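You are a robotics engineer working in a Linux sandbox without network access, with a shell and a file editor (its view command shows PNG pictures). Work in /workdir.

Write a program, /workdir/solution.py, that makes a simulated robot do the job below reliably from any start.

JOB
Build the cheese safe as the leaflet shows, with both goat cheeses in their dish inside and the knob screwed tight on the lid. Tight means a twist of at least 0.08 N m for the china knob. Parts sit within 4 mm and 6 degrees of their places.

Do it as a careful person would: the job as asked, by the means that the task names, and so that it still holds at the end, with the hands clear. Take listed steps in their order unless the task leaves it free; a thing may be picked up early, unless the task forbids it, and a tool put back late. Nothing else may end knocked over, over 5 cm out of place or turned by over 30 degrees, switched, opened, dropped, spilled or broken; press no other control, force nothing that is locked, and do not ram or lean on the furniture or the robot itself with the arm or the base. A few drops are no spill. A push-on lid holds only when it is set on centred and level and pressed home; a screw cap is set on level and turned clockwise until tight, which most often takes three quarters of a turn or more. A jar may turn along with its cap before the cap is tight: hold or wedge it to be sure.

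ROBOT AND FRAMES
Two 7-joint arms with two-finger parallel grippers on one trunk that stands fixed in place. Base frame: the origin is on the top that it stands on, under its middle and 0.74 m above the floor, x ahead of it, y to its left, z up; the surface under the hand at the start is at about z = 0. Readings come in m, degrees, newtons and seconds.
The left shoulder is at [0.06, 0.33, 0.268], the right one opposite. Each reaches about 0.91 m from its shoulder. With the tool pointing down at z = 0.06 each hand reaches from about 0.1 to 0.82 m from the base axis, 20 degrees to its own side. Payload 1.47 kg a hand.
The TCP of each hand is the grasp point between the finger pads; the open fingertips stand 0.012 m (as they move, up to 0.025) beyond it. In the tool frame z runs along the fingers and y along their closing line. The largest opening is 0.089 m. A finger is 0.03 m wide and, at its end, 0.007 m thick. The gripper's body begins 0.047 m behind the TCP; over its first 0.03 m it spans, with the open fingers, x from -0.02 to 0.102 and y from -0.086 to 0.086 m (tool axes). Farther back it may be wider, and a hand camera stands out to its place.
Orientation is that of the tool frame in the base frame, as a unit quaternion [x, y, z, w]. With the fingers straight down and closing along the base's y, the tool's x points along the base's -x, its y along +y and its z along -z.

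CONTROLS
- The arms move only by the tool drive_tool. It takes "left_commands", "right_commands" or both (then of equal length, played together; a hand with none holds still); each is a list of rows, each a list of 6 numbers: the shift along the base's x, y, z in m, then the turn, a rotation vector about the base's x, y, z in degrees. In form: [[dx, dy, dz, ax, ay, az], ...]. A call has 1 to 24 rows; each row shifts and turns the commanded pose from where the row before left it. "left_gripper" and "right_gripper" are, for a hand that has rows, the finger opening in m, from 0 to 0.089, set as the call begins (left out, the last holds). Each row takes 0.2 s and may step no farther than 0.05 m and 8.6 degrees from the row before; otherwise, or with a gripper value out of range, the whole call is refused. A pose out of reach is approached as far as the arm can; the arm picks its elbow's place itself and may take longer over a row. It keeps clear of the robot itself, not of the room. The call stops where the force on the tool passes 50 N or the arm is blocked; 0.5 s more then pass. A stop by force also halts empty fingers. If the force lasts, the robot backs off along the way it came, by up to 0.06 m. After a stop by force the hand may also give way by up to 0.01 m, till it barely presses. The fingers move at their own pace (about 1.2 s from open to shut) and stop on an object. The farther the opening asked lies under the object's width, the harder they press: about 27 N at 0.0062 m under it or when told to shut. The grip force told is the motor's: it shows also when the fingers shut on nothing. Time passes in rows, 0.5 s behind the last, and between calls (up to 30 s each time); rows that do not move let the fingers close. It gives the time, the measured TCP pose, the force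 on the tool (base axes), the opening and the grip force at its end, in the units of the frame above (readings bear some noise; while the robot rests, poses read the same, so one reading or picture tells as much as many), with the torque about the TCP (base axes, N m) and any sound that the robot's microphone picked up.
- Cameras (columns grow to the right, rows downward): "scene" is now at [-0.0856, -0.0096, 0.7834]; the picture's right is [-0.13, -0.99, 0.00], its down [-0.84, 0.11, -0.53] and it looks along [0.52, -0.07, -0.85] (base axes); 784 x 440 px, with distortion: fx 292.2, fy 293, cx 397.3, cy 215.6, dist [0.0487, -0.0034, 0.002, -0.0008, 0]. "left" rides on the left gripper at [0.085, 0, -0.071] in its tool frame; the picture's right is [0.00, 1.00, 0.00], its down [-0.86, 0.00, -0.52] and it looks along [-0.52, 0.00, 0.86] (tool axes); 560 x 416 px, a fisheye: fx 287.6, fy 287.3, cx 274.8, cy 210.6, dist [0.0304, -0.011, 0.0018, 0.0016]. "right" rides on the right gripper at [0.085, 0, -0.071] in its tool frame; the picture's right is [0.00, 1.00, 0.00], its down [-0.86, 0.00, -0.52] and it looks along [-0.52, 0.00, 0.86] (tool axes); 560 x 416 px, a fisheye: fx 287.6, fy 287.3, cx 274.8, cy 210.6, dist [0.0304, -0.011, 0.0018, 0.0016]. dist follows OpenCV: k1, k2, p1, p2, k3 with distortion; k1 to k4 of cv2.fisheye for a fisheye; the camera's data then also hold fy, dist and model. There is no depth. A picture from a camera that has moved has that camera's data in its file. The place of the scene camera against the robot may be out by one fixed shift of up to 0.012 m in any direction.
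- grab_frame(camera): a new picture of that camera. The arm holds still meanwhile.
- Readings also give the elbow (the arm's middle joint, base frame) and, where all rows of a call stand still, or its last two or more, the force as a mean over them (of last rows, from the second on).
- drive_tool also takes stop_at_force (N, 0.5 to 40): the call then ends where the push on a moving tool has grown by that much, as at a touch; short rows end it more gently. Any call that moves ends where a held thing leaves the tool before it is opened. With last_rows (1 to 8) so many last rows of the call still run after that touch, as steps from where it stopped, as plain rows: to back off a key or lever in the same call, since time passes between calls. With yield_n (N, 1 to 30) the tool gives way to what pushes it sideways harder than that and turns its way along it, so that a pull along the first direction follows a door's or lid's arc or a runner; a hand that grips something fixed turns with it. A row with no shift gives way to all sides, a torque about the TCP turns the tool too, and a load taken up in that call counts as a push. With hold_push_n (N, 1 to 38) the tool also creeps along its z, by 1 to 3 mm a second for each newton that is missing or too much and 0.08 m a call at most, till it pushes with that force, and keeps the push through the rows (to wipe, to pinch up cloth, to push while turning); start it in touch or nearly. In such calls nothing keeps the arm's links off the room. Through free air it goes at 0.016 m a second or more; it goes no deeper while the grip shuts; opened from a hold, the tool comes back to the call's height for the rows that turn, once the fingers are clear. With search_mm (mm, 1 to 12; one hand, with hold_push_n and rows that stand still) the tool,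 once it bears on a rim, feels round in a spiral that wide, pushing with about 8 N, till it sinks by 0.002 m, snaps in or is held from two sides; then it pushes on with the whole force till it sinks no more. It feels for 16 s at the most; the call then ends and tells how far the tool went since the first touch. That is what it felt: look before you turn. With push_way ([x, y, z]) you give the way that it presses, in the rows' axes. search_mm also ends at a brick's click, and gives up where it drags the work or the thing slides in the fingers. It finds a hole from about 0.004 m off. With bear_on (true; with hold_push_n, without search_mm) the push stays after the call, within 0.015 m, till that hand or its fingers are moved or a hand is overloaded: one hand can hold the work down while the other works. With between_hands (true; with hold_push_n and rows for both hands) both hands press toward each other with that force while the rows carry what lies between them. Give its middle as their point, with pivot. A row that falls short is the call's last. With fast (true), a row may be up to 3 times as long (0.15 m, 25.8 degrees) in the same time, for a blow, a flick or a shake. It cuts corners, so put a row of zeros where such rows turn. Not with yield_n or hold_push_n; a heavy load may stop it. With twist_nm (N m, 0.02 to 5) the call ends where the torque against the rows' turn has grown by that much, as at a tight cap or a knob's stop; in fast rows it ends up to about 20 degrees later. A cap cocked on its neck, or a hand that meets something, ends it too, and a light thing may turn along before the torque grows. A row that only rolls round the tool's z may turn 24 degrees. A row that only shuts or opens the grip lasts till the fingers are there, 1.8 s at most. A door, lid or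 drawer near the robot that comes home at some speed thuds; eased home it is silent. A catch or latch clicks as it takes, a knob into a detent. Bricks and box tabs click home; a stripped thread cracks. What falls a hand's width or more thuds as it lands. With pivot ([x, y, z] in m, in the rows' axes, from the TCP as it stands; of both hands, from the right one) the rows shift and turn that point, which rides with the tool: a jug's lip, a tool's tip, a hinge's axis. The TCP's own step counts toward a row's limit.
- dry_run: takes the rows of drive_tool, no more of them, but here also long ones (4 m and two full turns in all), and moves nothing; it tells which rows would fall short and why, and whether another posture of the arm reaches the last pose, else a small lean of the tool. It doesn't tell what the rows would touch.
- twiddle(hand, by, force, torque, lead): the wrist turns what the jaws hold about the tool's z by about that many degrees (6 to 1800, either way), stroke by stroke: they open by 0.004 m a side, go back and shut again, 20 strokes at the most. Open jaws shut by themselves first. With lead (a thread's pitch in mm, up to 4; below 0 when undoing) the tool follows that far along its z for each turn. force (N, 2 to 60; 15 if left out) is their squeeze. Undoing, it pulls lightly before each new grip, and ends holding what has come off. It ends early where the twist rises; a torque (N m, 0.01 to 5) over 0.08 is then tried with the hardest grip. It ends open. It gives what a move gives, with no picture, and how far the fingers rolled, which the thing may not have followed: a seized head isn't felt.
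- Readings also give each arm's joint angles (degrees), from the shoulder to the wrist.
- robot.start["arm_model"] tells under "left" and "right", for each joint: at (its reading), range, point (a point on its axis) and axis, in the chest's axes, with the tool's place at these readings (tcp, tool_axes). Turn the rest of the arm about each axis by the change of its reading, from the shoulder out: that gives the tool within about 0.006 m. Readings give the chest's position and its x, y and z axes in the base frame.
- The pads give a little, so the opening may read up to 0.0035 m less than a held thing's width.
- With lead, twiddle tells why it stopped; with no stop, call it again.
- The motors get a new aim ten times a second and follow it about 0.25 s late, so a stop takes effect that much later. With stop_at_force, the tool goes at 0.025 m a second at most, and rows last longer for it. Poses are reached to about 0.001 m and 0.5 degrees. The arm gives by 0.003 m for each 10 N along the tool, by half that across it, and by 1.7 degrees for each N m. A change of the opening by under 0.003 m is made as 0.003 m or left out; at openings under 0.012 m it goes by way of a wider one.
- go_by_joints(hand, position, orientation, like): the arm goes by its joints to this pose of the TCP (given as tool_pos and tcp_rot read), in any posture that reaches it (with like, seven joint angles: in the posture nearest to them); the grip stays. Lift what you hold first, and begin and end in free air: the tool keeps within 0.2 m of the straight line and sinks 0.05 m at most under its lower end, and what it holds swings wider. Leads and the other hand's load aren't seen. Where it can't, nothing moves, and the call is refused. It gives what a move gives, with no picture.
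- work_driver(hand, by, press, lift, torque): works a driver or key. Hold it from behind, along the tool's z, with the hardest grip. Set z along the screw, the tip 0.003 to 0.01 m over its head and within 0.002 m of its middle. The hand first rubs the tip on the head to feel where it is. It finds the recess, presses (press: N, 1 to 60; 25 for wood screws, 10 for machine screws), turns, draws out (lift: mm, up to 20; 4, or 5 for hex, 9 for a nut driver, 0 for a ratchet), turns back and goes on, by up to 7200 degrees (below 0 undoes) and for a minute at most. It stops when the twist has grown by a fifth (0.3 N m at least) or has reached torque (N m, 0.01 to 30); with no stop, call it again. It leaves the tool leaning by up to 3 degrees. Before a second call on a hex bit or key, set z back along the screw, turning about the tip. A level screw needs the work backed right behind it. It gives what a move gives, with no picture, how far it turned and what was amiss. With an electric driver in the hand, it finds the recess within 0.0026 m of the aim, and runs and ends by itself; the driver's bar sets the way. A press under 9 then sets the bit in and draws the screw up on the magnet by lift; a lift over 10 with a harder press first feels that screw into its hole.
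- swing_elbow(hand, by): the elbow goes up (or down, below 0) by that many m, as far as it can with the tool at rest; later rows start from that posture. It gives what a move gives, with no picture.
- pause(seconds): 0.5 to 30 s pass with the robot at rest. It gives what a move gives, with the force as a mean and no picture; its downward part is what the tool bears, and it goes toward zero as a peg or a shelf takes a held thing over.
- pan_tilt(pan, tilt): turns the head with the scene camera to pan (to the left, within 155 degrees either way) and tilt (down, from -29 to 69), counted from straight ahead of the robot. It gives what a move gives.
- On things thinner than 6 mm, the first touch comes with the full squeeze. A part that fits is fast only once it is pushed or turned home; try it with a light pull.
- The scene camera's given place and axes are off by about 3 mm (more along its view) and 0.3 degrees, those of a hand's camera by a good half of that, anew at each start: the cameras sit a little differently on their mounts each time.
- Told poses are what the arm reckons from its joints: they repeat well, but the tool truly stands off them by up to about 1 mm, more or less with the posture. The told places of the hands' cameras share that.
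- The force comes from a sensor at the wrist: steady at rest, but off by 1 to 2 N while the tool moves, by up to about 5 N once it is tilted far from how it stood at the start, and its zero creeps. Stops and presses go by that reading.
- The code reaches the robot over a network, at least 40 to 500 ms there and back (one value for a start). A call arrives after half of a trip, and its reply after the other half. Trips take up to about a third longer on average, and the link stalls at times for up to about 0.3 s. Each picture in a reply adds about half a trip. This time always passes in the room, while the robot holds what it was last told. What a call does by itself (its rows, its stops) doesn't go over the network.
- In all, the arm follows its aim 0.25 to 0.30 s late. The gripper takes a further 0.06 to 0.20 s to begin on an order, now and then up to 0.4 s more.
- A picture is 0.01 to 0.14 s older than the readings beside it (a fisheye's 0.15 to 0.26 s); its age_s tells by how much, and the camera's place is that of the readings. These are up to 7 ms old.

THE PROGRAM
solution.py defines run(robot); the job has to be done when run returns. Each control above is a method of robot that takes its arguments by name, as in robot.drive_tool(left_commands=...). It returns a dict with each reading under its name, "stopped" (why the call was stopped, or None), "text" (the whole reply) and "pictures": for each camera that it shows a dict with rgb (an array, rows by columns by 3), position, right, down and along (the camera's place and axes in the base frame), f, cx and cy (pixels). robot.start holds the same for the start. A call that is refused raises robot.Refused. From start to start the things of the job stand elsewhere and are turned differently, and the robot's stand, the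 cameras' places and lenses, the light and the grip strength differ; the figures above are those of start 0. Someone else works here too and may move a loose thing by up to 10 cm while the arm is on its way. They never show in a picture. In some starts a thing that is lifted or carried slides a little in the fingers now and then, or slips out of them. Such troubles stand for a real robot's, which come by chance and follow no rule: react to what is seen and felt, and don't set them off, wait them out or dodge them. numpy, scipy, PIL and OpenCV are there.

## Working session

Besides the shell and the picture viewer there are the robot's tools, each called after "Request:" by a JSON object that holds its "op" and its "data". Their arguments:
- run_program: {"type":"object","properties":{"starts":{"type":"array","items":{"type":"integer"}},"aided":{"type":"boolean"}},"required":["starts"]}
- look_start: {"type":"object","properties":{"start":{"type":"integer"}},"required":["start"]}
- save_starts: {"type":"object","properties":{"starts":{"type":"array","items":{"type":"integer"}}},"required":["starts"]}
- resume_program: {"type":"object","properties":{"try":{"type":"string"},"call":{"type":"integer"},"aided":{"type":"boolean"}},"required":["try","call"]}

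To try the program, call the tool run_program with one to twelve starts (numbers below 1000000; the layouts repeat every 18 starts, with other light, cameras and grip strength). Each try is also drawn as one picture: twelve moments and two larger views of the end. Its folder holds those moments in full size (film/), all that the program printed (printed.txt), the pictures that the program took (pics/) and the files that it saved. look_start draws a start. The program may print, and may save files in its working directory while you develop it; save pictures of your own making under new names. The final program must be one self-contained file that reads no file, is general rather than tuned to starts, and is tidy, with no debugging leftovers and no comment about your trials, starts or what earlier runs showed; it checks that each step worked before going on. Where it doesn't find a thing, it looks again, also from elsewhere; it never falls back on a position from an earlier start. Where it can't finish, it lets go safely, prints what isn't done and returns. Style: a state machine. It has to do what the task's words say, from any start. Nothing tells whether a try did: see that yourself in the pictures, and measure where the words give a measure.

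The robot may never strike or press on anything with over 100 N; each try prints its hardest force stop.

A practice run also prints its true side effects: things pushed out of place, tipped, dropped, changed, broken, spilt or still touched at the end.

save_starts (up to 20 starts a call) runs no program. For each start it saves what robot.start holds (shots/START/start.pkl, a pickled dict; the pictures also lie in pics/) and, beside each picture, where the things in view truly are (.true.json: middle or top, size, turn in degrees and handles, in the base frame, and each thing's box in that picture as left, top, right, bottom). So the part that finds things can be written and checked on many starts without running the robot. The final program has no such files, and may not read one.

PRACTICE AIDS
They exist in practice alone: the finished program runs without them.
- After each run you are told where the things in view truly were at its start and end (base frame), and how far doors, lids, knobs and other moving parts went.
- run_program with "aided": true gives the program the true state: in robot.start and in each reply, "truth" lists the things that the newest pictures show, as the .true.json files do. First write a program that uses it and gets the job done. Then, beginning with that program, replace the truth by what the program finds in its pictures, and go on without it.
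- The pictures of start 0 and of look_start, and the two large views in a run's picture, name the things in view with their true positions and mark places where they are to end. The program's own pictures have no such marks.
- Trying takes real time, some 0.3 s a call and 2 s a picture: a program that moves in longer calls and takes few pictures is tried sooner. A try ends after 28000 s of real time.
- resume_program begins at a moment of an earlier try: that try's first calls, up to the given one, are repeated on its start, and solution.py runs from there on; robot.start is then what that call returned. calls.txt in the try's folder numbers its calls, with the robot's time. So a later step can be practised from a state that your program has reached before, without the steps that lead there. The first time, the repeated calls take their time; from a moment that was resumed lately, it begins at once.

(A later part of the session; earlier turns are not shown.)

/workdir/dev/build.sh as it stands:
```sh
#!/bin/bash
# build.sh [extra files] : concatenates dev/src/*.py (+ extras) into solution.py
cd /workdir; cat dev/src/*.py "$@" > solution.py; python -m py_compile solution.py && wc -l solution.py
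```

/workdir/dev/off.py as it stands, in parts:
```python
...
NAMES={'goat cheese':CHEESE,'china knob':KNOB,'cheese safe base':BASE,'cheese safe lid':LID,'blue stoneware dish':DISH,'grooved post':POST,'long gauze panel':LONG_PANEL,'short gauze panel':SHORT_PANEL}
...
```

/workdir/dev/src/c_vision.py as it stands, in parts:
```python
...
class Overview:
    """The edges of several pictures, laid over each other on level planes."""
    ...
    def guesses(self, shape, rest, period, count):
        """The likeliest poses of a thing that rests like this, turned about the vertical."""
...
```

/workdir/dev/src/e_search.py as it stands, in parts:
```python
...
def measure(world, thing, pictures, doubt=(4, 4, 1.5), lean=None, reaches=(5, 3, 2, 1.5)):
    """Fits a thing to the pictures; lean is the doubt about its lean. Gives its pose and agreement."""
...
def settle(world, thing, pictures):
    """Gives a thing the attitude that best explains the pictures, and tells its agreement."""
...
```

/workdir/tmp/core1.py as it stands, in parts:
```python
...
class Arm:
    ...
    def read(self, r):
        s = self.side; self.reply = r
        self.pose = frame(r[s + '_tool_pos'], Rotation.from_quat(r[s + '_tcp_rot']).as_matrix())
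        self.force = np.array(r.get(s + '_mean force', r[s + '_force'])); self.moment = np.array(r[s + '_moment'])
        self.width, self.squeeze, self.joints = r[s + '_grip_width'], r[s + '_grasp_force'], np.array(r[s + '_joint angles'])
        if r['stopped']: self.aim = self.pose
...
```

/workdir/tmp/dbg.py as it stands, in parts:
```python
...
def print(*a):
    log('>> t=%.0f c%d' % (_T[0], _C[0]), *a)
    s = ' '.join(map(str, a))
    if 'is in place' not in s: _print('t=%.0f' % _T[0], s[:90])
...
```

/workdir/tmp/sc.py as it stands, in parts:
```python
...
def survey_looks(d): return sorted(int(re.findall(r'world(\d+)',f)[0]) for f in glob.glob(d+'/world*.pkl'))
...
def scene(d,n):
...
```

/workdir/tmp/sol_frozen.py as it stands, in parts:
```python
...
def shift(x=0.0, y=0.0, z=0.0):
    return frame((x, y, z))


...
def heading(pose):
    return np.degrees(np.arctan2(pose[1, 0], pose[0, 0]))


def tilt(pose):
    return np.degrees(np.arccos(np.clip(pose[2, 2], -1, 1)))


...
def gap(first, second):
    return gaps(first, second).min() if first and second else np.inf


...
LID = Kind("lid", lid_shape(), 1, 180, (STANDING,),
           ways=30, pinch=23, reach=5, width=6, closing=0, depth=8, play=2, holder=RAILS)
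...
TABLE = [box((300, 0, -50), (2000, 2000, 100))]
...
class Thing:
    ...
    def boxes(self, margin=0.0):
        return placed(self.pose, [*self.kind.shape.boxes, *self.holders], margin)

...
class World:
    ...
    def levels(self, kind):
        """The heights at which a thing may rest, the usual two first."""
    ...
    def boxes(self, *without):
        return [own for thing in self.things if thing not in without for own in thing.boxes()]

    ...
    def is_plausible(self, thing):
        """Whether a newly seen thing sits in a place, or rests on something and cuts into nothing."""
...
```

```bash
cd /workdir; cat dev/src/a_geom.py dev/src/b_shapes.py
```

```text
"""Builds the cheese safe: dish, cheeses, posts, long panels, short panels, lid and knob.

The hand cameras find each part by its edges. A state machine takes the parts to their places in
the leaflet's order and checks each move by sight and by touch before it goes on.
"""
import copy
from contextlib import suppress
from dataclasses import dataclass, field, replace
from enum import Enum, auto
from heapq import heapify, heappop, heappush
from itertools import count as counter, islice, product

import cv2
import numpy as np
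from scipy.ndimage import gaussian_filter, map_coordinates, maximum_filter1d
from scipy.spatial.transform import Rotation

MM = 1e-3
UP = np.array([0.0, 0.0, 1.0])


class Trouble(Exception):
    """Something did not go as it should."""


class OutOfReach(Trouble):
    """An arm cannot get to a pose."""


class Slipped(Trouble):
    """Something that both fingers touched has left them."""


# ---------------------------------------------------------------- poses (4 x 4 matrices) and boxes

def unit(v):
    return v / (np.linalg.norm(v, axis=-1, keepdims=True) + 1e-12)


def frame(position=(0, 0, 0), rotation=np.eye(3)):
    pose = np.eye(4)
    pose[:3, :3], pose[:3, 3] = rotation, position
    return pose


def shift(x=0.0, y=0.0, z=0.0):
    return frame((x, y, z))


def turn(x=0.0, y=0.0, z=0.0):
    """A turn by a rotation vector in degrees."""
    return frame(rotation=cv2.Rodrigues(np.radians([x, y, z]))[0])


def nudge(step):
    """A small move, given in mm and degrees."""
    return shift(*np.multiply(step[:3], MM)) @ turn(*step[3:])


def inverse(pose):
    return frame(-pose[:3, :3].T @ pose[:3, 3], pose[:3, :3].T)


def apply(pose, points):
    return points @ pose[:3, :3].T + pose[:3, 3]


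def difference(start, end):
    """Shift (m) and rotation vector (degrees) that lead from one pose to another, in base axes."""
    rotation = Rotation.from_matrix(end[:3, :3] @ start[:3, :3].T)
    return np.r_[end[:3, 3] - start[:3, 3], rotation.as_rotvec(degrees=True)]


def moved(pose, step):
    return frame(pose[:3, 3] + step[:3], turn(*step[3:])[:3, :3] @ pose[:3, :3])


def apart(first, second):
    """Distance (m) and angle (degrees) between two poses."""
    step = difference(first, second)
    return np.linalg.norm(step[:3]), np.linalg.norm(step[3:])


def near(first, second, millimetres, degrees):
    distance, angle = apart(first, second)
    return distance < millimetres * MM and angle < degrees


def heading(pose):
    return np.degrees(np.arctan2(pose[1, 0], pose[0, 0]))


def tilt(pose):
    return np.degrees(np.arccos(np.clip(pose[2, 2], -1, 1)))


def askew(pose):
    """How many degrees a pose is from resting on a face."""
    return np.degrees(np.arccos(min(np.abs(pose[2, :3]).max(), 1)))


def box(middle, size):
    """A box as its pose and half sizes, from its middle and size in mm."""
    return shift(*np.multiply(middle, MM)), np.multiply(size, MM / 2)


def placed(pose, boxes, margin=0.0):
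    return [(pose @ own, half + margin) for own, half in boxes]


def corners(boxes):
    signs = np.array(list(product((-1, 1), repeat=3)))
    return np.vstack([apply(pose, signs * half) for pose, half in boxes])


def gaps(first, second):
    """For each pair of boxes their distance along a separating axis; less than 0 if they cut into each other."""
    (a, half_a), (b, half_b) = (map(np.array, zip(*boxes)) for boxes in (first, second))
    i, j = np.indices((len(a), len(b))).reshape(2, -1)
    axes_a, axes_b = a[i, :3, :3].transpose(0, 2, 1), b[j, :3, :3].transpose(0, 2, 1)
    across = unit(np.cross(axes_a[:, :, None], axes_b[:, None]).reshape(-1, 9, 3))
    axes = np.concatenate([axes_a, axes_b, across], 1)
    spans = (np.abs(axes @ (b[j, :3, 3:] - a[i, :3, 3:]))
             - np.abs(axes @ a[i, :3, :3]) @ half_a[i, :, None]
             - np.abs(axes @ b[j, :3, :3]) @ half_b[j, :, None])
    return np.where(np.linalg.norm(axes, axis=2) > 0.999, spans[..., 0], -np.inf).max(1)


def gap(first, second):
    return gaps(first, second).min() if first and second else np.inf


def hidden(eye, points, boxes):
    """Which points lie behind one of the boxes, as seen from the eye."""
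    behind = np.zeros(len(points), bool)
    for pose, half in boxes:
        start = (eye - pose[:3, 3]) @ pose[:3, :3]
        rays = (points - eye) @ pose[:3, :3] + 1e-12
        low, high = (-half - start) / rays, (half - start) / rays
        enter, leave = np.minimum(low, high).max(1), np.maximum(low, high).min(1)
        behind |= (enter < leave) & (enter < 1) & (leave > 0)
    return behind


# ---------------------------------------------------------------- shapes (measures in mm)

def rectangle(length, width, x=0, y=0):
    return np.array([(-1, -1), (1, -1), (1, 1), (-1, 1)]) * (length / 2, width / 2) + (x, y)


def circle(radius, x=0, count=48):
    angles = np.linspace(0, 2 * np.pi, count, endpoint=False)
    return np.c_[x + radius * np.cos(angles), radius * np.sin(angles)]


def loop(outline, z):
    points = np.c_[outline, np.full(len(outline), z)]
    return list(zip(points, np.roll(points, -1, 0)))


def uprights(outline, low, high):
    return [(np.r_[point, low], np.r_[point, high]) for point in outline]


def prism(outline, low, high):
    return loop(outline, low) + loop(outline, high) + uprights(outline, low, high)


class Angular:
    """A thing that shows fixed edges. Points are spaced along them, with at least so many on each."""

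    def __init__(self, edges, boxes, spacing, least=1, solids=None):
        points, tangents = [], []
        for start, end in edges:
            count = max(least, int(np.linalg.norm(end - start) / spacing) - 1)
            points += list(np.linspace(start, end, count + 2)[1:-1] * MM)
            tangents += [unit(end - start)] * count
        self.points, self.tangents, self.boxes = np.array(points), np.array(tangents), boxes
        self.hull, self.solids = corners(boxes), solids or boxes

    def outline(self, pose, picture):
        """Points on the edges that face the camera, with their directions, in the thing's frame."""
        own = placed(pose, self.solids, -0.05 * MM)
        seen = ~hidden(picture.eye, apply(pose, self.points), own)
        return self.points[seen], self.tangents[seen]


class Round:
    """A turned thing, made of convex pieces that are given as (radius, height) pairs."""

    def __init__(self, pieces, boxes):
        self.pieces = [np.vstack([np.c_[circle(radius), np.full(48, z)] for radius, z in piece]) * MM
                       for piece in pieces]
        self.boxes, self.hull = boxes, np.vstack(self.pieces)

    def outline(self, pose, picture):
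        """Points on the silhouette, with their directions, in the thing's frame."""
        flat = [picture.project(apply(pose, piece)).astype(np.float32) for piece in self.pieces]
        hulls = [cv2.convexHull(pixels, returnPoints=False)[:, 0] for pixels in flat]
        points, tangents = [], []
        for k, (piece, hull) in enumerate(zip(self.pieces, hulls)):
            ring = piece[np.r_[hull, hull[0]]]
            length = np.r_[0, np.cumsum(np.linalg.norm(np.diff(ring, axis=0), axis=1))]
            even = np.linspace(0, length[-1], 60, endpoint=False)
            ring = np.stack([np.interp(even, length, values) for values in ring.T], 1)
            others = [flat[n][hulls[n]] for n in range(len(flat)) if n != k]
            free = [all(cv2.pointPolygonTest(other, tuple(pixel), False) < 0 for other in others)
                    for pixel in picture.project(apply(pose, ring))]
            points.append(ring[free])
            tangents.append(unit(np.roll(ring, -1, 0) - np.roll(ring, 1, 0))[free])
        return np.vstack(points), np.vstack(tangents)


def drum(diameter, low, high):
    """Boxes that together come close to a cylinder."""
    plank = [box((0, 0, (low + high) / 2), (diameter, 0.41 * diameter, high - low))]
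    return [placed(turn(z=angle), plank)[0] for angle in (0, 45, 90, 135)]


def board_shape():
    return Angular(loop(rectangle(310, 260), 10), [box((0, 0, 5), (310, 260, 10))], 6)


def base_shape():
    edges = loop(rectangle(196, 156), 26) + loop(rectangle(119, 59), 26)
    for x, y in MORTISES:
        edges += loop(rectangle(21, 21, x, y), 26)
    return Angular(edges, [box((0, 0, 13), (196, 156, 26))], 3)


def dish_shape():
    edges = prism(rectangle(116, 56), 0, 16) + loop(circle(25, -28), 16) + loop(circle(25, 28), 16)
    return Angular(edges, [box((0, 0, 8), (116, 56, 16))], 3)


def cheese_shape():
    upper = [(21.3, 29.5), (20.7, 31.8), (19.1, 33.4), (16.8, 34)]
    return Round([upper + [(22, 17)] + [(radius, 34 - z) for radius, z in upper]], drum(44, 0, 34))


def knob_shape():
    head, neck = [(9.7, 13.5), (15, 18), (15, 28), (14, 30), (12, 31)], [(9.7, 0), (9.7, 13.5)]
    return Round([head, neck], drum(30, 16, 31) + drum(19, 0, 16))


def post_shape():
    """A square post with grooves along its +x and +y faces."""
    section = np.array([(-10, -10), (10, -10), (10, -3.5), (5, -3.5), (5, 3.5), (10, 3.5),
                        (10, 10), (3.5, 10), (3.5, 5), (-3.5, 5), (-3.5, 10), (-10, 10)])
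    edges = loop(section, 0) + loop(section, 115) + uprights(section[np.abs(section).max(1) == 10], 0, 115)
    pieces = ((-2.5, -2.5, 15, 15), (0, -6.75, 20, 6.5), (-6.75, 0, 6.5, 20), (6.75, 6.75, 6.5, 6.5))
    solids = [box((x, y, 57.5), (length, width, 115)) for x, y, length, width in pieces]
    return Angular(edges, [box((0, 0, 57.5), (20, 20, 115))], 6, 4, solids)


def panel_shape(length):
    """A frame with gauze in it; its bevels make it look a little thinner than it is."""
    window = [(np.r_[x0, y, z0], np.r_[x1, y, z1]) for y in (-2.75, 2.75)
              for (x0, z0, _), (x1, z1, _) in loop(rectangle(length - 26, 69, 0, 47.5), 0)]
    return Angular(prism(rectangle(length, 5.5), 0, 95) + window, [box((0, 0, 47.5), (length, 5.5, 95))], 7, 6)


def lid_shape():
    """The lid, from the underside of its plug up; the stud stands on top."""
    boxes = [box((0, 0, 12), (188, 148, 8)), box((0, 0, 4), (142, 102, 8)), box((0, 0, 22), (6, 6, 12))]
    return Angular(loop(rectangle(188, 148), 16), boxes, 3)


def fingers_shape():
    """The outline of the wide open fingers as their own camera sees it, in the tool's frame."""
    lines = np.array([((14, 48, 10.5), (14, 50.5, 10.5)), ((14, 52.65, 9), (14, 52.65, -2)),
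                      ((11, 44.1, 9), (-11, 44.1, 9)), ((-14, 44.1, 7), (-14, 44.1, -10))])
    return Angular([*lines, *lines * (1, -1, 1)], body_boxes(0)[:1], 100, 8)


def fingertip(opening):
    """How far the fingertips stand beyond the TCP at this opening, in m."""
    return np.sqrt(0.055 ** 2 - (opening / 2 - 0.009) ** 2) - 0.030


def finger_boxes(opening):
    """Tip, shank and knuckle of both fingers, in the tool's frame."""
    tip, inner = fingertip(opening) / MM, opening / 2 / MM
    parts = ((30, inner, inner + 7, 0, 19), (30, inner, inner + 13, 18, 45),
             (36, max(inner - 6, 6), inner + 38, 42, 68))
    return [box((0, side * (near + far) / 2, tip - (front + back) / 2), (width, far - near, back - front))
            for side in (-1, 1) for width, near, far, front, back in parts]


def finger_hulls(opening):
    """The fingers with the room that they take up: on the outside they taper from the knuckle to the tip."""
    tip = shift(0, opening / 2 + 6.5 * MM, fingertip(opening))
    flank = placed(tip @ turn(x=31), [box((0, -3, -26), (30, 6, 52))])
    return finger_boxes(opening) + flank + placed(turn(z=180), flank)


def body_boxes(opening):
    """Palm, camera, the gripper's body and the wrist, in the tool's frame."""
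    return [box((0, 0, -62), (44, max(opening / MM + 84, 112), 30)), box((62, 0, -85), (84, 50, 76)),
            box((0, 0, -125), (84, 130, 100)), box((0, 0, -235), (100, 100, 120))]


def hand_boxes(opening):
    return finger_hulls(opening) + body_boxes(opening)


# What holds a panel, a post and the lid on their boards, as it stands on the table.
CLIP = [box((0, y, 20), (60, 4, 20)) for y in (-5.5, 5.5)]
SOCKET = [placed(turn(z=angle), [box((12.3, 0, 15.5), (3.4, 28, 11))])[0] for angle in (0, 90, 180, 270)]
RAILS = [box((x, 0, 16), (10, 100, 12)) for x in (-45, 45)]

WIDE_OPEN = 88.8
MORTISES = [(-75, -55), (75, -55), (75, 55), (-75, 55)]
DOWN = turn(y=180)
STANDING, OVERTURNED = np.eye(4), turn(x=180)
LYING, ON_END = turn(x=90), shift(z=47.5 * MM) @ turn(y=90) @ shift(z=-47.5 * MM)
```

```bash
cd /workdir; cat > tmp/lid1.py <<'E'
exec(open('tmp/sc.py').read())
import time
d='runs/045_start135'
print(survey_looks(d))
w,P,T=scene(d,284)
print([(t.kind.name,t.place) for t in w.things])
print([ (t['centre'],t.get('turn'),t.get('tilt')) for t in T if NAMES[t['name']] is LID])
w.things=[t for t in w.things if t.kind is not LID]
ov=Overview(P)
print(w.levels(LID))
solid=w.boxes()+TABLE+w.leaflet
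for level in w.levels(LID):
    rest=shift(z=level)
    for pose in ov.guesses(LID.shape,rest,180,9):
        if np.hypot(pose[0,3]-.383,pose[1,3]+.173)<0.04:
            g=gap(Thing(LID,pose).boxes(),solid)
            p,s=measure(w,Thing(LID,pose),P)
            th=Thing(LID,p); sc=settle(w,th,P)
            print('level',level,pose[:3,3].round(3),round(heading(pose)),'gap',round(g*1000,1),'score',s,'settled',sc,th.pose[:3,3].round(4),tilt(th.pose),w.is_plausible(th), gap(th.boxes(), w.boxes()+TABLE))
            for lean in (0,12):
                t2=Thing(LID,p)
                for _ in range(2): t2.pose,s2=measure(w,t2,P,lean=lean)
                print('   lean',lean,s2,t2.pose[:3,3].round(4),tilt(t2.pose),[(o.kind.name,round(gap(t2.boxes(),o.boxes())*1000,1)) for o in w.things if gap(t2.boxes(),o.boxes())<0.005])
E
python tmp/lid1.py
```

```text
[18, 40, 56, 70, 84, 98, 112, 126, 140, 154, 211, 234, 272, 284]
[('board', None), ('board', None), ('base', None), ('dish', 0), ('short panel', 9), ('short panel', 10), ('post', 6), ('post', 5), ('post', 3), ('post', 4), ('cheese', 2), ('knob', None), ('cheese', 1), ('long panel', 8), ('long panel', 7)]
[([0.383, -0.173, 0.028], None, 3)]
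[0.022, 0.01, 0, np.float64(0.0260733602346955), np.float64(0.12104009266808326)]
level 0.022 [ 0.38 -0.17  0.02] 151 gap -15.6 score 0.3603259862055278 settled 0 [ 0.38 -0.17  0.01] 0.0 False -0.004261047422669584
   lean 0 0.3734112665444417 [ 0.38 -0.17  0.01] 0.0 [('board', np.float64(3.7)), ('base', np.float64(-4.4)), ('post', np.float64(-2.0)), ('post', np.float64(3.3)), ('long panel', np.float64(-3.7))]
   lean 12 0.5723522549097461 [ 0.38 -0.17  0.01] 3.5402415697120135 [('board', np.float64(-0.3)), ('base', np.float64(0.7)), ('post', np.float64(-0.9)), ('post', np.float64(1.9)), ('long panel', np.float64(-2.2))]
level 0.022 [ 0.37 -0.19  0.02] 147 gap -19.8 score 0.15717929613741533 settled 0 [ 0.37 -0.19  0.02] 0.0 False -0.002524906680586001
   lean 0 0.17488023643667638 [ 0.37 -0.19  0.01] 0.0 [('board', np.float64(4.7)), ('base', np.float64(-3.3)), ('post', np.float64(-3.4)), ('long panel', np.float64(0.1))]
   lean 12 0.19887022885346575 [ 0.37 -0.19  0.01] 3.772117141559502 [('board', np.float64(-1.9)), ('base', np.float64(-0.4)), ('post', np.float64(-0.9)), ('long panel', np.float64(-1.0))]
level 0.01 [ 0.38 -0.17  0.01] 149 gap -20.4 score 0.3776403272487218 settled 0 [ 0.38 -0.17  0.01] 0.0 False -0.008073357040821856
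   lean 0 0.3735334664545908 [ 0.38 -0.17  0.01] 0.0 [('board', np.float64(3.7)), ('base', np.float64(-4.4)), ('post', np.float64(-2.0)), ('post', np.float64(3.3)), ('long panel', np.float64(-3.7))]
   lean 12 0.572363347178228 [ 0.38 -0.17  0.01] 3.541921893874337 [('board', np.float64(-0.3)), ('base', np.float64(0.7)), ('post', np.float64(-0.9)), ('post', np.float64(1.9)), ('long panel', np.float64(-2.2))]
level 0.01 [ 0.37 -0.19  0.01] 149 gap -20.8 score 0.13769878970029398 settled 0 [ 0.37 -0.19  0.01] 0.0 False -0.008073357458391182
   lean 0 0.1468507199432001 [ 0.37 -0.19  0.01] 0.0 [('board', np.float64(0.2)), ('base', np.float64(-7.9)), ('post', np.float64(-2.2)), ('long panel', np.float64(-0.2))]
   lean 12 0.18836000529788136 [ 0.37 -0.19  0.01] 4.057107052724757 [('board', np.float64(-1.2)), ('base', np.float64(1.0)), ('post', np.float64(-0.9)), ('long panel', np.float64(-0.8))]
level 0 [ 0.38 -0.17  0.  ] 149 gap -23.6 score 0.38982326368835674 settled 0 [ 0.38 -0.17  0.01] 0.0 False -0.008073357073273408
   lean 0 0.37306244349343454 [ 0.38 -0.17  0.01] 0.0 [('board', np.float64(3.7)), ('base', np.float64(-4.4)), ('post', np.float64(-2.0)), ('post', np.float64(3.3)), ('long panel', np.float64(-3.7))]
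   lean 12 0.5717185346275915 [ 0.38 -0.17  0.01] 3.543297777871483 [('board', np.float64(-0.3)), ('base', np.float64(0.7)), ('post', np.float64(-1.0)), ('post', np.float64(1.9)), ('long panel', np.float64(-2.2))]
level 0.0260733602346955 [ 0.38 -0.17  0.03] 151 gap -13.8 score 0.35003468827939743 settled 0 [ 0.38 -0.17  0.01] 0.0 False -0.00458094763436416
   lean 0 0.3735070635092661 [ 0.38 -0.17  0.01] 0.0 [('board', np.float64(3.7)), ('base', np.float64(-4.4)), ('post', np.float64(-2.0)), ('post', np.float64(3.3)), ('long panel', np.float64(-3.7))]
   lean 12 0.572349306832522 [ 0.38 -0.17  0.01] 3.5400574209076634 [('board', np.float64(-0.3)), ('base', np.float64(0.7)), ('post', np.float64(-0.9)), ('post', np.float64(1.9)), ('long panel', np.float64(-2.2))]
level 0.0260733602346955 [ 0.38 -0.18  0.03] 151 gap -19.6 score 0.13072377827098372 settled 0 [ 0.38 -0.18  0.03] 0.0 False -0.0032433533436345397
   lean 0 0.14445422945866476 [ 0.38 -0.18  0.03] 0.0 [('post', np.float64(-0.6)), ('long panel', np.float64(-1.9))]
   lean 12 0.15078890683720764 [ 0.38 -0.18  0.04] 2.8600788046913137 [('post', np.float64(-0.2)), ('long panel', np.float64(-1.6))]
level 0.12104009266808326 [ 0.38 -0.17  0.12] 147 gap 7.1 score 0.13225267915140101 settled 0.1622458748441437 [ 0.38 -0.17  0.11] 0.0 True 0.0011662524633812774
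   lean 0 0.16500066981764083 [ 0.38 -0.17  0.11] 0.0 [('post', np.float64(0.2)), ('post', np.float64(2.0)), ('long panel', np.float64(0.3))]
   lean 12 0.15679556248303086 [ 0.38 -0.17  0.12] 1.5481276391655012 [('post', np.float64(-0.1)), ('post', np.float64(2.0)), ('long panel', np.float64(0.0))]
```

```bash
cd /workdir; grep -n "did not get\|neither\|not in sight" runs/045_start135/printed.txt | head -30; grep -n -i "robot's body\|fall short\|fell short" runs/045_start135/log.txt | cut -c1-420 | head -12; cat dev/offplan.py
```

```text
4:t=595 APPROACH: the right hand did not get where it was sent
5:t=717 APPROACH: the right hand did not get where it was sent
6:t=836 APPROACH: the right hand did not get where it was sent
7:t=956 APPROACH: the right hand did not get where it was sent
8:t=1080 APPROACH: the right hand did not get where it was sent
9:t=1203 APPROACH: the right hand did not get where it was sent
10:t=1326 APPROACH: the right hand did not get where it was sent
16:t=2631 CHOOSE: a lid is not in sight
17:t=2727 CHOOSE: a lid is not in sight
2:   unreachable right 10 [246.  -29.7 339.7 199.7   0.   25. ] short: row 4, 5, 6, 7, 8, 9, 10 (row 4: the arm would meet the robot's body; short by 0.004 m and 
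43:   ! 595.1  ["right hand out of reach, approached as far as the arm can: row 3 (row 3: the arm would meet the robot's body; short by 0.004 m and 0.0 degrees)"] [ 237.7 -416.    67.2]
49:   ! 717.0  ["right hand out of reach, approached as far as the arm can: row 3 (row 3: the arm would meet the robot's body; short by 0.004 m and 0.0 degrees)"] [ 237.7 -415.4   68.7]
55:   ! 836.2  ["right hand out of reach, approached as far as the arm can: row 2 (row 2: the arm would meet the robot's body; short by 0.004 m and 0.0 degrees)"] [ 237.1 -415.4   69.9]
61:   ! 955.8  ["right hand out of reach, approached as far as the arm can: row 3 (row 3: the arm would meet the robot's body; short by 0.004 m and 0.0 degrees)"] [ 238.  -415.1   68. ]
67:   ! 1079.9  ["right hand out of reach, approached as far as the arm can: row 2 (row 2: the arm would meet the robot's body; short by 0.004 m and 0.0 degrees)"] [ 237.  -415.    71.5]
73:   ! 1203.0  ["right hand out of reach, approached as far as the arm can: row 3 (row 3: the arm would meet the robot's body; short by 0.004 m and 0.0 degrees)"] [ 237.5 -415.2   68.5]
79:   ! 1325.5  ["right hand out of reach, approached as far as the arm can: row 2 (row 2: the arm would meet the robot's body; short by 0.004 m and 0.0 degrees)"] [ 237.2 -415.3   70.4]
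exec(open('dev/off.py').read())
# offline planning over the true layouts
def world_of(n):
    w=World()
    for t in truth(n):
        k=NAMES.get(t['name']) or (BOARD if 'board' in t['name'] else None)
        if k is None: continue
        R=turn(z=t['yaw']+(90 if k is BOARD else 0))
        if t['tilt']: R=turn(z={1:176,5:-91,8:-88,13:179,10:0}.get(n%18, -90 if t['tilt']>90 else 177))@turn(y=t['tilt'])
        c=np.array(t['centre']); 
        if k is BOARD: c[2]=.005
        if any(np.linalg.norm(o.middle()-c)<.01 for o in w.all(k)): continue
        w.things.append(Thing(k,frame(c-Thing(k,R).middle())@R))
    if len(w.all(BOARD))<2:
        L=w.all(LID)[0].pose
        if not any(b.pose[1,3]<-.1 for b in w.all(BOARD)): w.things.append(Thing(BOARD,shift(L[0,3]-.078,L[1,3])))
    if len(w.all(BOARD))<2:
        P=np.mean([t.middle() for t in w.all(POST)],0); w.things.append(Thing(BOARD,shift(P[0]+.115,P[1])))
    w.fence(); return w
class OffArm(Arm):
    def __init__(s,side): s.side=side; s.shoulder=SHOULDERS[side]; s.outward=np.sign(s.shoulder[1]); s.aim=s.unpolar(.42,68*s.outward,.35); s.parked=True; s.beyond=[]
    def reaches(s,p):
        t=p[-1]; hb=placed(t,hand_boxes(.048)); own,oth=(TRUNK[4:12],TRUNK[12:])[::int(s.outward)]
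        return gap(hb,own)>.010 and gap(hb,oth)>.032
for n in list(range(18))[int(sys.argv[1])::2]:
    b=Builder.__new__(Builder); b.arms=[OffArm('right'),OffArm('left')]; b.world=world_of(n); b.tight=False; b.jobs_begun=b.troubles=0; out=[]; t0=time.time()
    while b.world.open_places():
        try: b.choose()
        except Trouble as e: out.append('FAIL %s'%e); break
        j=b.job; a=j.arm.polar(j.thing.pose@j.grip); c=j.arm.polar(j.goal@j.grip)
        la,lc=np.hypot(*a[4:]),np.hypot(*c[4:])
        out.append(j.thing.kind.name[0].upper()+j.arm.side[0]+('(%d,%d,y%d)'%(la,lc,a[3]) if la+lc>1 else '')+('*' if j.place is None else ''))
        j.thing.pose=j.goal; b.world.assign(j.thing)
        if len(out)>18: break
    print(n,' '.join(out),'%.0fs'%(time.time()-t0),flush=True)
```

```bash
cd /workdir; cat tmp/dg.py; python tmp/dg.py 'runs/045_start13[2-5]' 2>&1 | tail -30; grep -n "DRAG" runs/045_start132/log.txt | head -8 | cut -c1-260
```

```text
import re,sys,glob,numpy as np
for f in sorted(sum((glob.glob('runs/%s/log.txt'%a) for a in sys.argv[1:]),[])):
    L=open(f).read().split('\n')
    for i,l in enumerate(L):
        if l.startswith('JOB') and ('DRAG' in l or 'ERECT' in l):
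            j=next((k for k in range(i+1,len(L)) if L[k].startswith(('SURVEY','JOB'))),None)
            if j is None: continue
            body=L[i+1:j]; kind=l.split('[')[0].split(None,4)[4][:5].strip()
            v=lambda s:np.array([float(x) for x in s.split()])
            g=re.findall(r'\[(.*?)\]',l); mid,pol,end=v(g[0]),v(g[1]),v(g[2])
            fe=[v(re.findall(r'\[(.*?)\]',b)[0]) for b in body if b.startswith('   feel')]
            new=[v(x) for x in re.findall(kind+r' *\[(.*?)\]',L[j])]
            new=min(new,key=lambda p:min(np.linalg.norm(p-mid),np.linalg.norm(p[:2]-end[:2]))) if new else mid*np.nan
            d=end[:2]-(fe[0][:2] if fe else mid[:2]); rad=np.array([np.cos(np.radians(pol[1])),np.sin(np.radians(pol[1]))])
            print(f.split('/')[1][-3:],l.split()[1],l.split()[3][0],kind,re.search(r'tilt \d+',l).group(0),'DRAG' if 'DRAG' in l else 'ERECT',re.search(r'way \d+ open \d+',l).group(0),'yaw %d'%pol[3],'at',mid.round().astype(int),'want',d.round().astype(int),'radial %.1f'%(d@rad/np.linalg.norm(d)),'tool went',(fe[-1]-fe[0]).round().astype(int) if fe else None,'got',(new-mid).round(),'stops',sum('force on' in b for b in body))
190:JOB t=1396 c852 right short panel [ 351.6 -532.     8.3] tilt 83 State.DRAG way 4 open 76 pen 0.0 pick [354.7 -34.7  33.  155.1   0.    0. ] end [ 351.9 -541.3   33. ]
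208:JOB t=1555 c940 right short panel [ 351.7 -531.5    8.4] tilt 97 State.DRAG way 4 open 76 pen 0.0 pick [354.6 -34.6  33.1 155.1   0.    0. ] end [ 352.  -541.6   33.1]
226:JOB t=1712 c1028 right short panel [ 351.8 -531.7    8.4] tilt 97 State.DRAG way 4 open 76 pen 0.0 pick [354.7 -34.7  33.2 125.2   0.   -0. ] end [ 352.  -541.6   33.2]
242:JOB t=1873 c1117 right short panel [ 352.3 -520.5    8.6] tilt 83 State.DRAG way 5 open 76 pen 0.0 pick [348.9 -33.1  33.6 124.9   0.    0. ] end [ 352.9 -541.5   33.6]
261:JOB t=2036 c1209 right short panel [ 353.  -507.4   10.3] tilt 81 State.DRAG way 6 open 76 pen 0.0 pick [342.6 -31.2  35.9 122.8  -0.   -0. ] end [ 353.9 -541.6   35.9]
277:JOB t=2191 c1294 right short panel [ 353.  -507.2   10.3] tilt 81 State.DRAG way 6 open 76 pen 0.0 pick [342.4 -31.2  35.9 122.8   0.    0. ] end [ 353.9 -541.6   35.9]
293:JOB t=2349 c1380 right short panel [ 353.  -507.2   10.2] tilt 81 State.DRAG way 6 open 76 pen 0.0 pick [342.4 -31.2  35.7 122.7   0.    0. ] end [ 353.9 -541.6   35.7]
311:JOB t=2506 c1468 right short panel [ 354.3 -501.5   11.4] tilt 79 State.DRAG way 6 open 76 pen 0.0 pick [340.6 -30.2  37.4 121.8  -0.   -0. ] end [ 355.4 -541.4   37.4]
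```

```bash
cd /workdir; dev/build.sh; (python dev/offplan.py 0 > tmp/op0_before.txt 2>&1 &) ; python dev/offplan.py 1 > tmp/op1_before.txt 2>&1; sleep 20; cat tmp/op0_before.txt tmp/op1_before.txt
```

```text
2044 solution.py
0 Dr Cr Cr Pr Pl Pr Pr Ll Ll Sr Sr Lr Kr(14,14,y183)* Kl 5s
2 Dr Cr Cr Pl Pl Pl Pl Ll Ll Sl Sl Lr Kr(14,14,y171)* Kl 6s
4 Dr(14,14,y132) Cr Cr(29,29,y181) Pl Pl Pl(14,14,y131) Pl(14,14,y197) Ll Ll Sl Sl Lr Kr(14,14,y192)* Kr 8s
6 Dr Cr Cr(14,14,y165) Pl Pl Pl Pl(14,14,y193) Ll Ll Sr Sl Lr Kr(14,14,y182)* Kr 6s
8 Dr Cr(25,0,y167) Cr(29,29,y184) Pl Pl Pl Pl Ll Ll Sl Sl Lr Kr(14,14,y180)* Kl 8s
10 Dr Cr Cr Pl Pr Pl Pl(14,14,y281) Ll Ll Sr Sl Lr Kl(59,29,y190)* Kl(59,29,y252)* Kl(14,14,y191)* Kr 34s
12 Dr Cr(47,29,y116) Cr(28,29,y162) Pl Pl Pr(14,14,y197) Pl(14,14,y181) Ll Ll Sl Sl Lr Kr(29,29,y151)* Kr(29,29,y166)* Kr(14,14,y185)* Kr 12s
1 Dr Cr Cr(25,29,y149) Pl Pl Pl(14,14,y200) Pl(14,14,y180) Ll Ll Sl Sl Lr Kr(14,14,y161)* Kr(14,14,y179)* Kr 8s
3 Dr Cr Cr(14,14,y186) Pl Pl Pl Pl Ll Ll Sl Sl Lr Kr 7s
5 Dr Cr Cr(25,0,y192) Pl Pl Pl Pl Ll Ll Sl Sl Lr Kr(29,29,y171)* Kr(14,14,y185)* Kl 8s
7 Dr Cr Cr(14,14,y183) Pl Pl Pl(14,14,y176) Pl(14,14,y16) Ll Ll Sl Sl Lr Kr(29,29,y166)* Kr 6s
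9 Dl Cr Cr(14,14,y169) Pr Pl Pl(14,14,y131) Pl(14,14,y198) Ll Ll Sl Sl Lr Kr(14,14,y175)* Kr 7s
11 Dr Cr Cr(14,14,y193) Pl Pl Pl Pl Ll Ll Sl Sl Lr Kr(14,14,y188)* Kl 6s
13 Dr Cr Cr(15,29,y183) Pl Pl Pl Pl Ll Ll Sl Sl Lr Kr 5s
15 Dr Cr Cr Pl Pl Pl(14,14,y199) Pl(14,14,y180) Ll Ll Sl Sl Lr Kr(29,29,y168)* Kr 5s
17 Lr* Dr Cr Cr(14,14,y192) Pr Pl Pl Pl Ll Ll Sl Sr Lr Kr(14,14,y167)* Kl 8s
```

```bash
cd /workdir; cat tmp/op0_before.txt | tail -3; python tmp/dg.py '045_start13[2-5]' '045_start14*' 2>&1 | cut -c1-200 | tail -40; sed -n 186,226p runs/045_start132/log.txt | cut -c1-200
```

```text
10 Dr Cr Cr Pl Pr Pl Pl(14,14,y281) Ll Ll Sr Sl Lr Kl(59,29,y190)* Kl(59,29,y252)* Kl(14,14,y191)* Kr 34s
12 Dr Cr(47,29,y116) Cr(28,29,y162) Pl Pl Pr(14,14,y197) Pl(14,14,y181) Ll Ll Sl Sl Lr Kr(29,29,y151)* Kr(29,29,y166)* Kr(14,14,y185)* Kr 12s
14 Dr Cr Cr(14,14,y165) Pl Pl(14,14,y159) Pl(14,14,y200) Pl(14,14,y180) Ll Ll Sl Sl Lr Kr 6s
132 t=1396 r short tilt 83 DRAG way 4 open 76 yaw 155 at [ 352 -532    8] want [ 0 -9] radial 0.6 tool went [  0 -17  -2] got [ 0.  0. -0.] stops 2
132 t=1555 r short tilt 97 DRAG way 4 open 76 yaw 155 at [ 352 -532    8] want [  0 -10] radial 0.6 tool went [  2 -11  -2] got [ 0. -0. -0.] stops 1
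132 t=1712 r short tilt 97 DRAG way 4 open 76 yaw 125 at [ 352 -532    8] want [  0 -10] radial 0.6 tool went [  1 -12  -2] got [ 0. 11.  1.] stops 0
132 t=1873 r short tilt 83 DRAG way 5 open 76 yaw 124 at [ 352 -520    9] want [  0 -21] radial 0.6 tool went [  1 -24  -4] got [ 1. 14.  1.] stops 0
132 t=2036 r short tilt 81 DRAG way 6 open 76 yaw 122 at [ 353 -507   10] want [  1 -34] radial 0.5 tool went [ 0 -3  0] got [ 0.  0. -0.] stops 2
132 t=2191 r short tilt 81 DRAG way 6 open 76 yaw 122 at [ 353 -507   10] want [  0 -34] radial 0.5 tool went [ 0 -6 -1] got [ 0.  0. -0.] stops 2
132 t=2349 r short tilt 81 DRAG way 6 open 76 yaw 122 at [ 353 -507   10] want [  0 -35] radial 0.5 tool went [  1 -19  -3] got [1. 6. 1.] stops 2
132 t=2506 r short tilt 79 DRAG way 6 open 76 yaw 121 at [ 354 -502   11] want [  1 -40] radial 0.5 tool went [  0 -12  -1] got [-0.  0. -0.] stops 2
132 t=2664 r short tilt 100 DRAG way 6 open 76 yaw 121 at [ 354 -502   11] want [  1 -41] radial 0.5 tool went [  0 -40  -7] got [1. 2. 1.] stops 1
132 t=2823 r short tilt 79 DRAG way 6 open 76 yaw 121 at [ 355 -500   12] want [  1 -42] radial 0.5 tool went [  0 -16  -3] got [0. 0. 0.] stops 2
132 t=2976 r short tilt 101 DRAG way 6 open 76 yaw 121 at [ 355 -500   12] want [  1 -42] radial 0.5 tool went [  0 -19  -3] got [ 0. -0.  0.] stops 2
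132 t=3130 r short tilt 101 DRAG way 6 open 76 yaw 121 at [ 355 -500   12] want [  1 -42] radial 0.5 tool went [ 0 -6  0] got [0. 2. 0.] stops 2
132 t=3286 r short tilt 101 DRAG way 7 open 76 yaw 121 at [ 355 -498   12] want [  1 -43] radial 0.5 tool went [ 0 -4  0] got [0. 2. 1.] stops 2
133 t=1455 r short tilt 93 DRAG way 15 open 20 yaw 156 at [380  67  10] want [   4 -147] radial -0.7 tool went [  10 -151   -5] got [  38. -127.   -6.] stops 2
133 t=1652 l short tilt 89 DRAG way 4 open 76 yaw 85 at [418 -60   4] want [-12 -23] radial 0.3 tool went [-11 -24   0] got [-11. -23.   0.] stops 0
133 t=1870 l short tilt 90 DRAG way 5 open 20 yaw 187 at [407 -83   4] want [-26  -7] radial -0.4 tool went [-26  -8   0] got [-25.  -5.   0.] stops 0
133 t=2069 l short tilt 90 DRAG way 3 open 76 yaw 174 at [382 -88   4] want [-1  1] radial -1.0 tool went [0 0 0] got [-0.  1.  0.] stops 0
133 t=2259 l short tilt 90 ERECT way 4 open 0 yaw 106 at [382 -87   4] want [-80  55] radial -1.0 tool went [0 0 0] got [-43.  29.  45.] stops 1
140 t=514 r chees tilt 78 DRAG way 8 open 0 yaw 174 at [ 368 -109   23] want [66 50] radial 1.0 tool went [6 5 0] got [ 0.  0. -1.] stops 2
142 t=709 l post tilt 82 DRAG way 14 open 0 yaw 145 at [240  65  18] want [ -94 -125] radial 0.3 tool went [-4 -7  0] got [ 0. -0.  0.] stops 2
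143 t=414 r dish tilt 10 DRAG way 9 open 0 yaw 189 at [ 379 -211   27] want [-43 -86] radial -0.7 tool went [-42 -87 -18] got [-25. -55.  -9.] stops 0
   see short panel #122 0.13 0.23 0.12 0.23 0.15 0.11 [-2.9 -0.2  0.1  0.   0.   0.1] tilt 0.0
   see short panel #123 0.12 0.13 0.09 0.06 0.16 0.15 [0. 0. 0. 0. 0. 0.] tilt 0.0
>> t=1266 c784 APPROACH: the short panel is not where it was
SURVEY t=1346 c843 #135 board [342 201   5] t0 s73; board [ 358 -359    5] t0 s64; base [246 -67  13] t0 s52; lid [ 437 -357   36] t0 s81; knob [ 209 -273   26] t0 s84; short [302 126  57] t0 s43; sho
JOB t=1396 c852 right short panel [ 351.6 -532.     8.3] tilt 83 State.DRAG way 4 open 76 pen 0.0 pick [354.7 -34.7  33.  155.1   0.    0. ] end [ 351.9 -541.3   33. ]
   see short panel #136 0.72 0.73 0.51 0.31 0.72 0.48 [-1.3  0.4  0.5 -0.5  0.8 -0.1] tilt 84.0
   see short panel #136 0.73 0.73 0.51 0.73 0.73 0.49 [ 0. -0.  0. -0.  0.  0.] tilt 84.0
   follow False [ 350.5 -531.3   46.2] F [ 2.   0.5 -1.3]
   follow False [ 350.6 -530.5   47.3] F [ 2.2  0.4 -1. ]
   see short panel #137 0.69 0.69 0.47 0.31 0.39 0.41 [ 0.2 -0.4  0.7 -0.1 -0.   0.3] tilt 84.1
   follow False [ 350.7 -530.7   33.3] F [ 2.3  0.5 -1. ]
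   follow False [ 350.6 -532.1   33.5] F [ 1.8  0.6 -1.6]
   see short panel #138 0.60 0.60 0.37 0.25 0.38 0.42 [-0.2  0.1  0.1 -0.   0.1 -0. ] tilt 84.2
   follow False [ 352.1 -532.6   33.4] F [ 2.   0.6 -1. ]
   feel [ 352.1 -532.2   31.2] F [1.5 1.  2. ] lim 1.4
   ! 1420.3 stopped in row 3 (right hand): the force on the tool changed by as much as  [] [ 352.1 -539.1   30.8]
   follow True [ 352.1 -539.1   30.8] F [ 2.1 -0.2 -0.4]
   feel [ 352.7 -538.7   29.9] F [1.8 1.5 2.8] lim 1.4
   ! 1424.2 stopped in row 4 (right hand): the force on the tool changed by as much as  [] [ 352.  -548.8   29.4]
   follow True [ 352.  -548.8   29.4] F [1.8 0.8 0.6]
   feel [ 352.1 -548.8   29.2] F [1.4 0.7 1.8] lim 1.4
SURVEY t=1505 c931 #150 board [342 201   5] t0 s73; board [ 358 -359    5] t0 s64; base [246 -68  13] t0 s52; lid [ 437 -357   36] t0 s81; knob [ 209 -273   26] t0 s84; short [302 126  57] t0 s43; sho
JOB t=1555 c940 right short panel [ 351.7 -531.5    8.4] tilt 97 State.DRAG way 4 open 76 pen 0.0 pick [354.6 -34.6  33.1 155.1   0.    0. ] end [ 352.  -541.6   33.1]
   see short panel #151 0.74 0.73 0.47 0.30 0.74 0.47 [-1.3  0.6 -0.6 -0.5  1.   0.2] tilt 96.0
   see short panel #151 0.74 0.74 0.47 0.74 0.74 0.46 [-0.   0.  -0.   0.   0.1  0. ] tilt 96.0
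   follow False [ 352.1 -530.3   47.5] F [ 3.   0.3 -0.8]
   follow False [ 351.1 -530.1   47.6] F [ 2.6  0.6 -1.2]
   see short panel #152 0.65 0.65 0.45 0.48 0.42 0.40 [-0.1 -0.4  0.9  0.1 -0.2  0.1] tilt 96.1
   follow False [ 350.6 -531.3   33.9] F [ 2.8  0.1 -0.9]
   see short panel #153 0.55 0.55 0.40 0.55 0.31 0.44 [-0.1  0.3 -0.4 -0.1  0.2  0.1] tilt 96.0
   follow False [ 351.6 -531.7   33.9] F [ 2.6  0.4 -1.2]
   feel [ 352.2 -531.7   30.9] F [2.4 1.3 3.3] lim 2.1
   follow False [ 351.7 -543.5   30. ] F [2.  0.7 1. ]
   feel [ 352.2 -543.4   29.5] F [2.1 2.2 4.2] lim 2.1
   ! 1581.6 stopped in row 2 (right hand): the force on the tool changed by as much as  [] [ 351.8 -546.7   29.5]
   follow True [ 351.8 -546.7   29.5] F [ 2.9 -1.4  1.2]
   feel [ 352.9 -545.4   28.4] F [3.2 0.6 4.8] lim 2.1
   follow False [ 353.8 -542.5   28.8] F [ 4.5 -1.7  3.4]
   feel [ 353.8 -542.5   28.8] F [ 4.5 -1.7  3.4] lim 2.1
SURVEY t=1664 c1019 #165 board [342 201   5] t0 s73; board [ 358 -359    5] t0 s64; base [246 -68  13] t0 s52; lid [ 437 -357   36] t0 s81; knob [ 209 -273   26] t0 s84; short [302 126  57] t0 s43; sh
JOB t=1712 c1028 right short panel [ 351.8 -531.7    8.4] tilt 97 State.DRAG way 4 open 76 pen 0.0 pick [354.7 -34.7  33.2 125.2   0.   -0. ] end [ 352.  -541.6   33.2]
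```

```bash
cd /workdir; cp -r dev/src dev/src_v9; python tmp/dg.py '0[34]*' 2>&1 | grep DRAG | grep -v "^132" | cut -c1-200 | tail -60
```

```text
t62 t=1312 l short tilt 90 DRAG way 5 open 20 yaw 209 at [91 48  3] want [55 -6] radial 0.3 tool went [55 -6  0] got [42. -1.  0.] stops 0
t62 t=1479 l short tilt 90 DRAG way 5 open 20 yaw 166 at [133  47   3] want [49 12] radial 0.0 tool went [50 11  0] got [36. 10.  0.] stops 0
t62 t=1793 r short tilt 90 DRAG way 3 open 20 yaw 267 at [179  51   3] want [ 2 -1] radial -0.0 tool went [2 0 0] got [2. 1. 0.] stops 0
133 t=1455 r short tilt 93 DRAG way 15 open 20 yaw 156 at [380  67  10] want [   4 -147] radial -0.7 tool went [  10 -151   -5] got [  38. -127.   -6.] stops 2
133 t=1652 l short tilt 89 DRAG way 4 open 76 yaw 85 at [418 -60   4] want [-12 -23] radial 0.3 tool went [-11 -24   0] got [-11. -23.   0.] stops 0
133 t=1870 l short tilt 90 DRAG way 5 open 20 yaw 187 at [407 -83   4] want [-26  -7] radial -0.4 tool went [-26  -8   0] got [-25.  -5.   0.] stops 0
133 t=2069 l short tilt 90 DRAG way 3 open 76 yaw 174 at [382 -88   4] want [-1  1] radial -1.0 tool went [0 0 0] got [-0.  1.  0.] stops 0
137 t=615 l post tilt 90 DRAG way 4 open 0 yaw 183 at [484  46  36] want [14 33] radial -0.2 tool went [15 32  1] got [ 32.  50. -26.] stops 0
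140 t=514 r chees tilt 78 DRAG way 8 open 0 yaw 174 at [ 368 -109   23] want [66 50] radial 1.0 tool went [6 5 0] got [ 0.  0. -1.] stops 2
142 t=709 l post tilt 82 DRAG way 14 open 0 yaw 145 at [240  65  18] want [ -94 -125] radial 0.3 tool went [-4 -7  0] got [ 0. -0.  0.] stops 2
143 t=414 r dish tilt 10 DRAG way 9 open 0 yaw 189 at [ 379 -211   27] want [-43 -86] radial -0.7 tool went [-42 -87 -18] got [-25. -55.  -9.] stops 0
```

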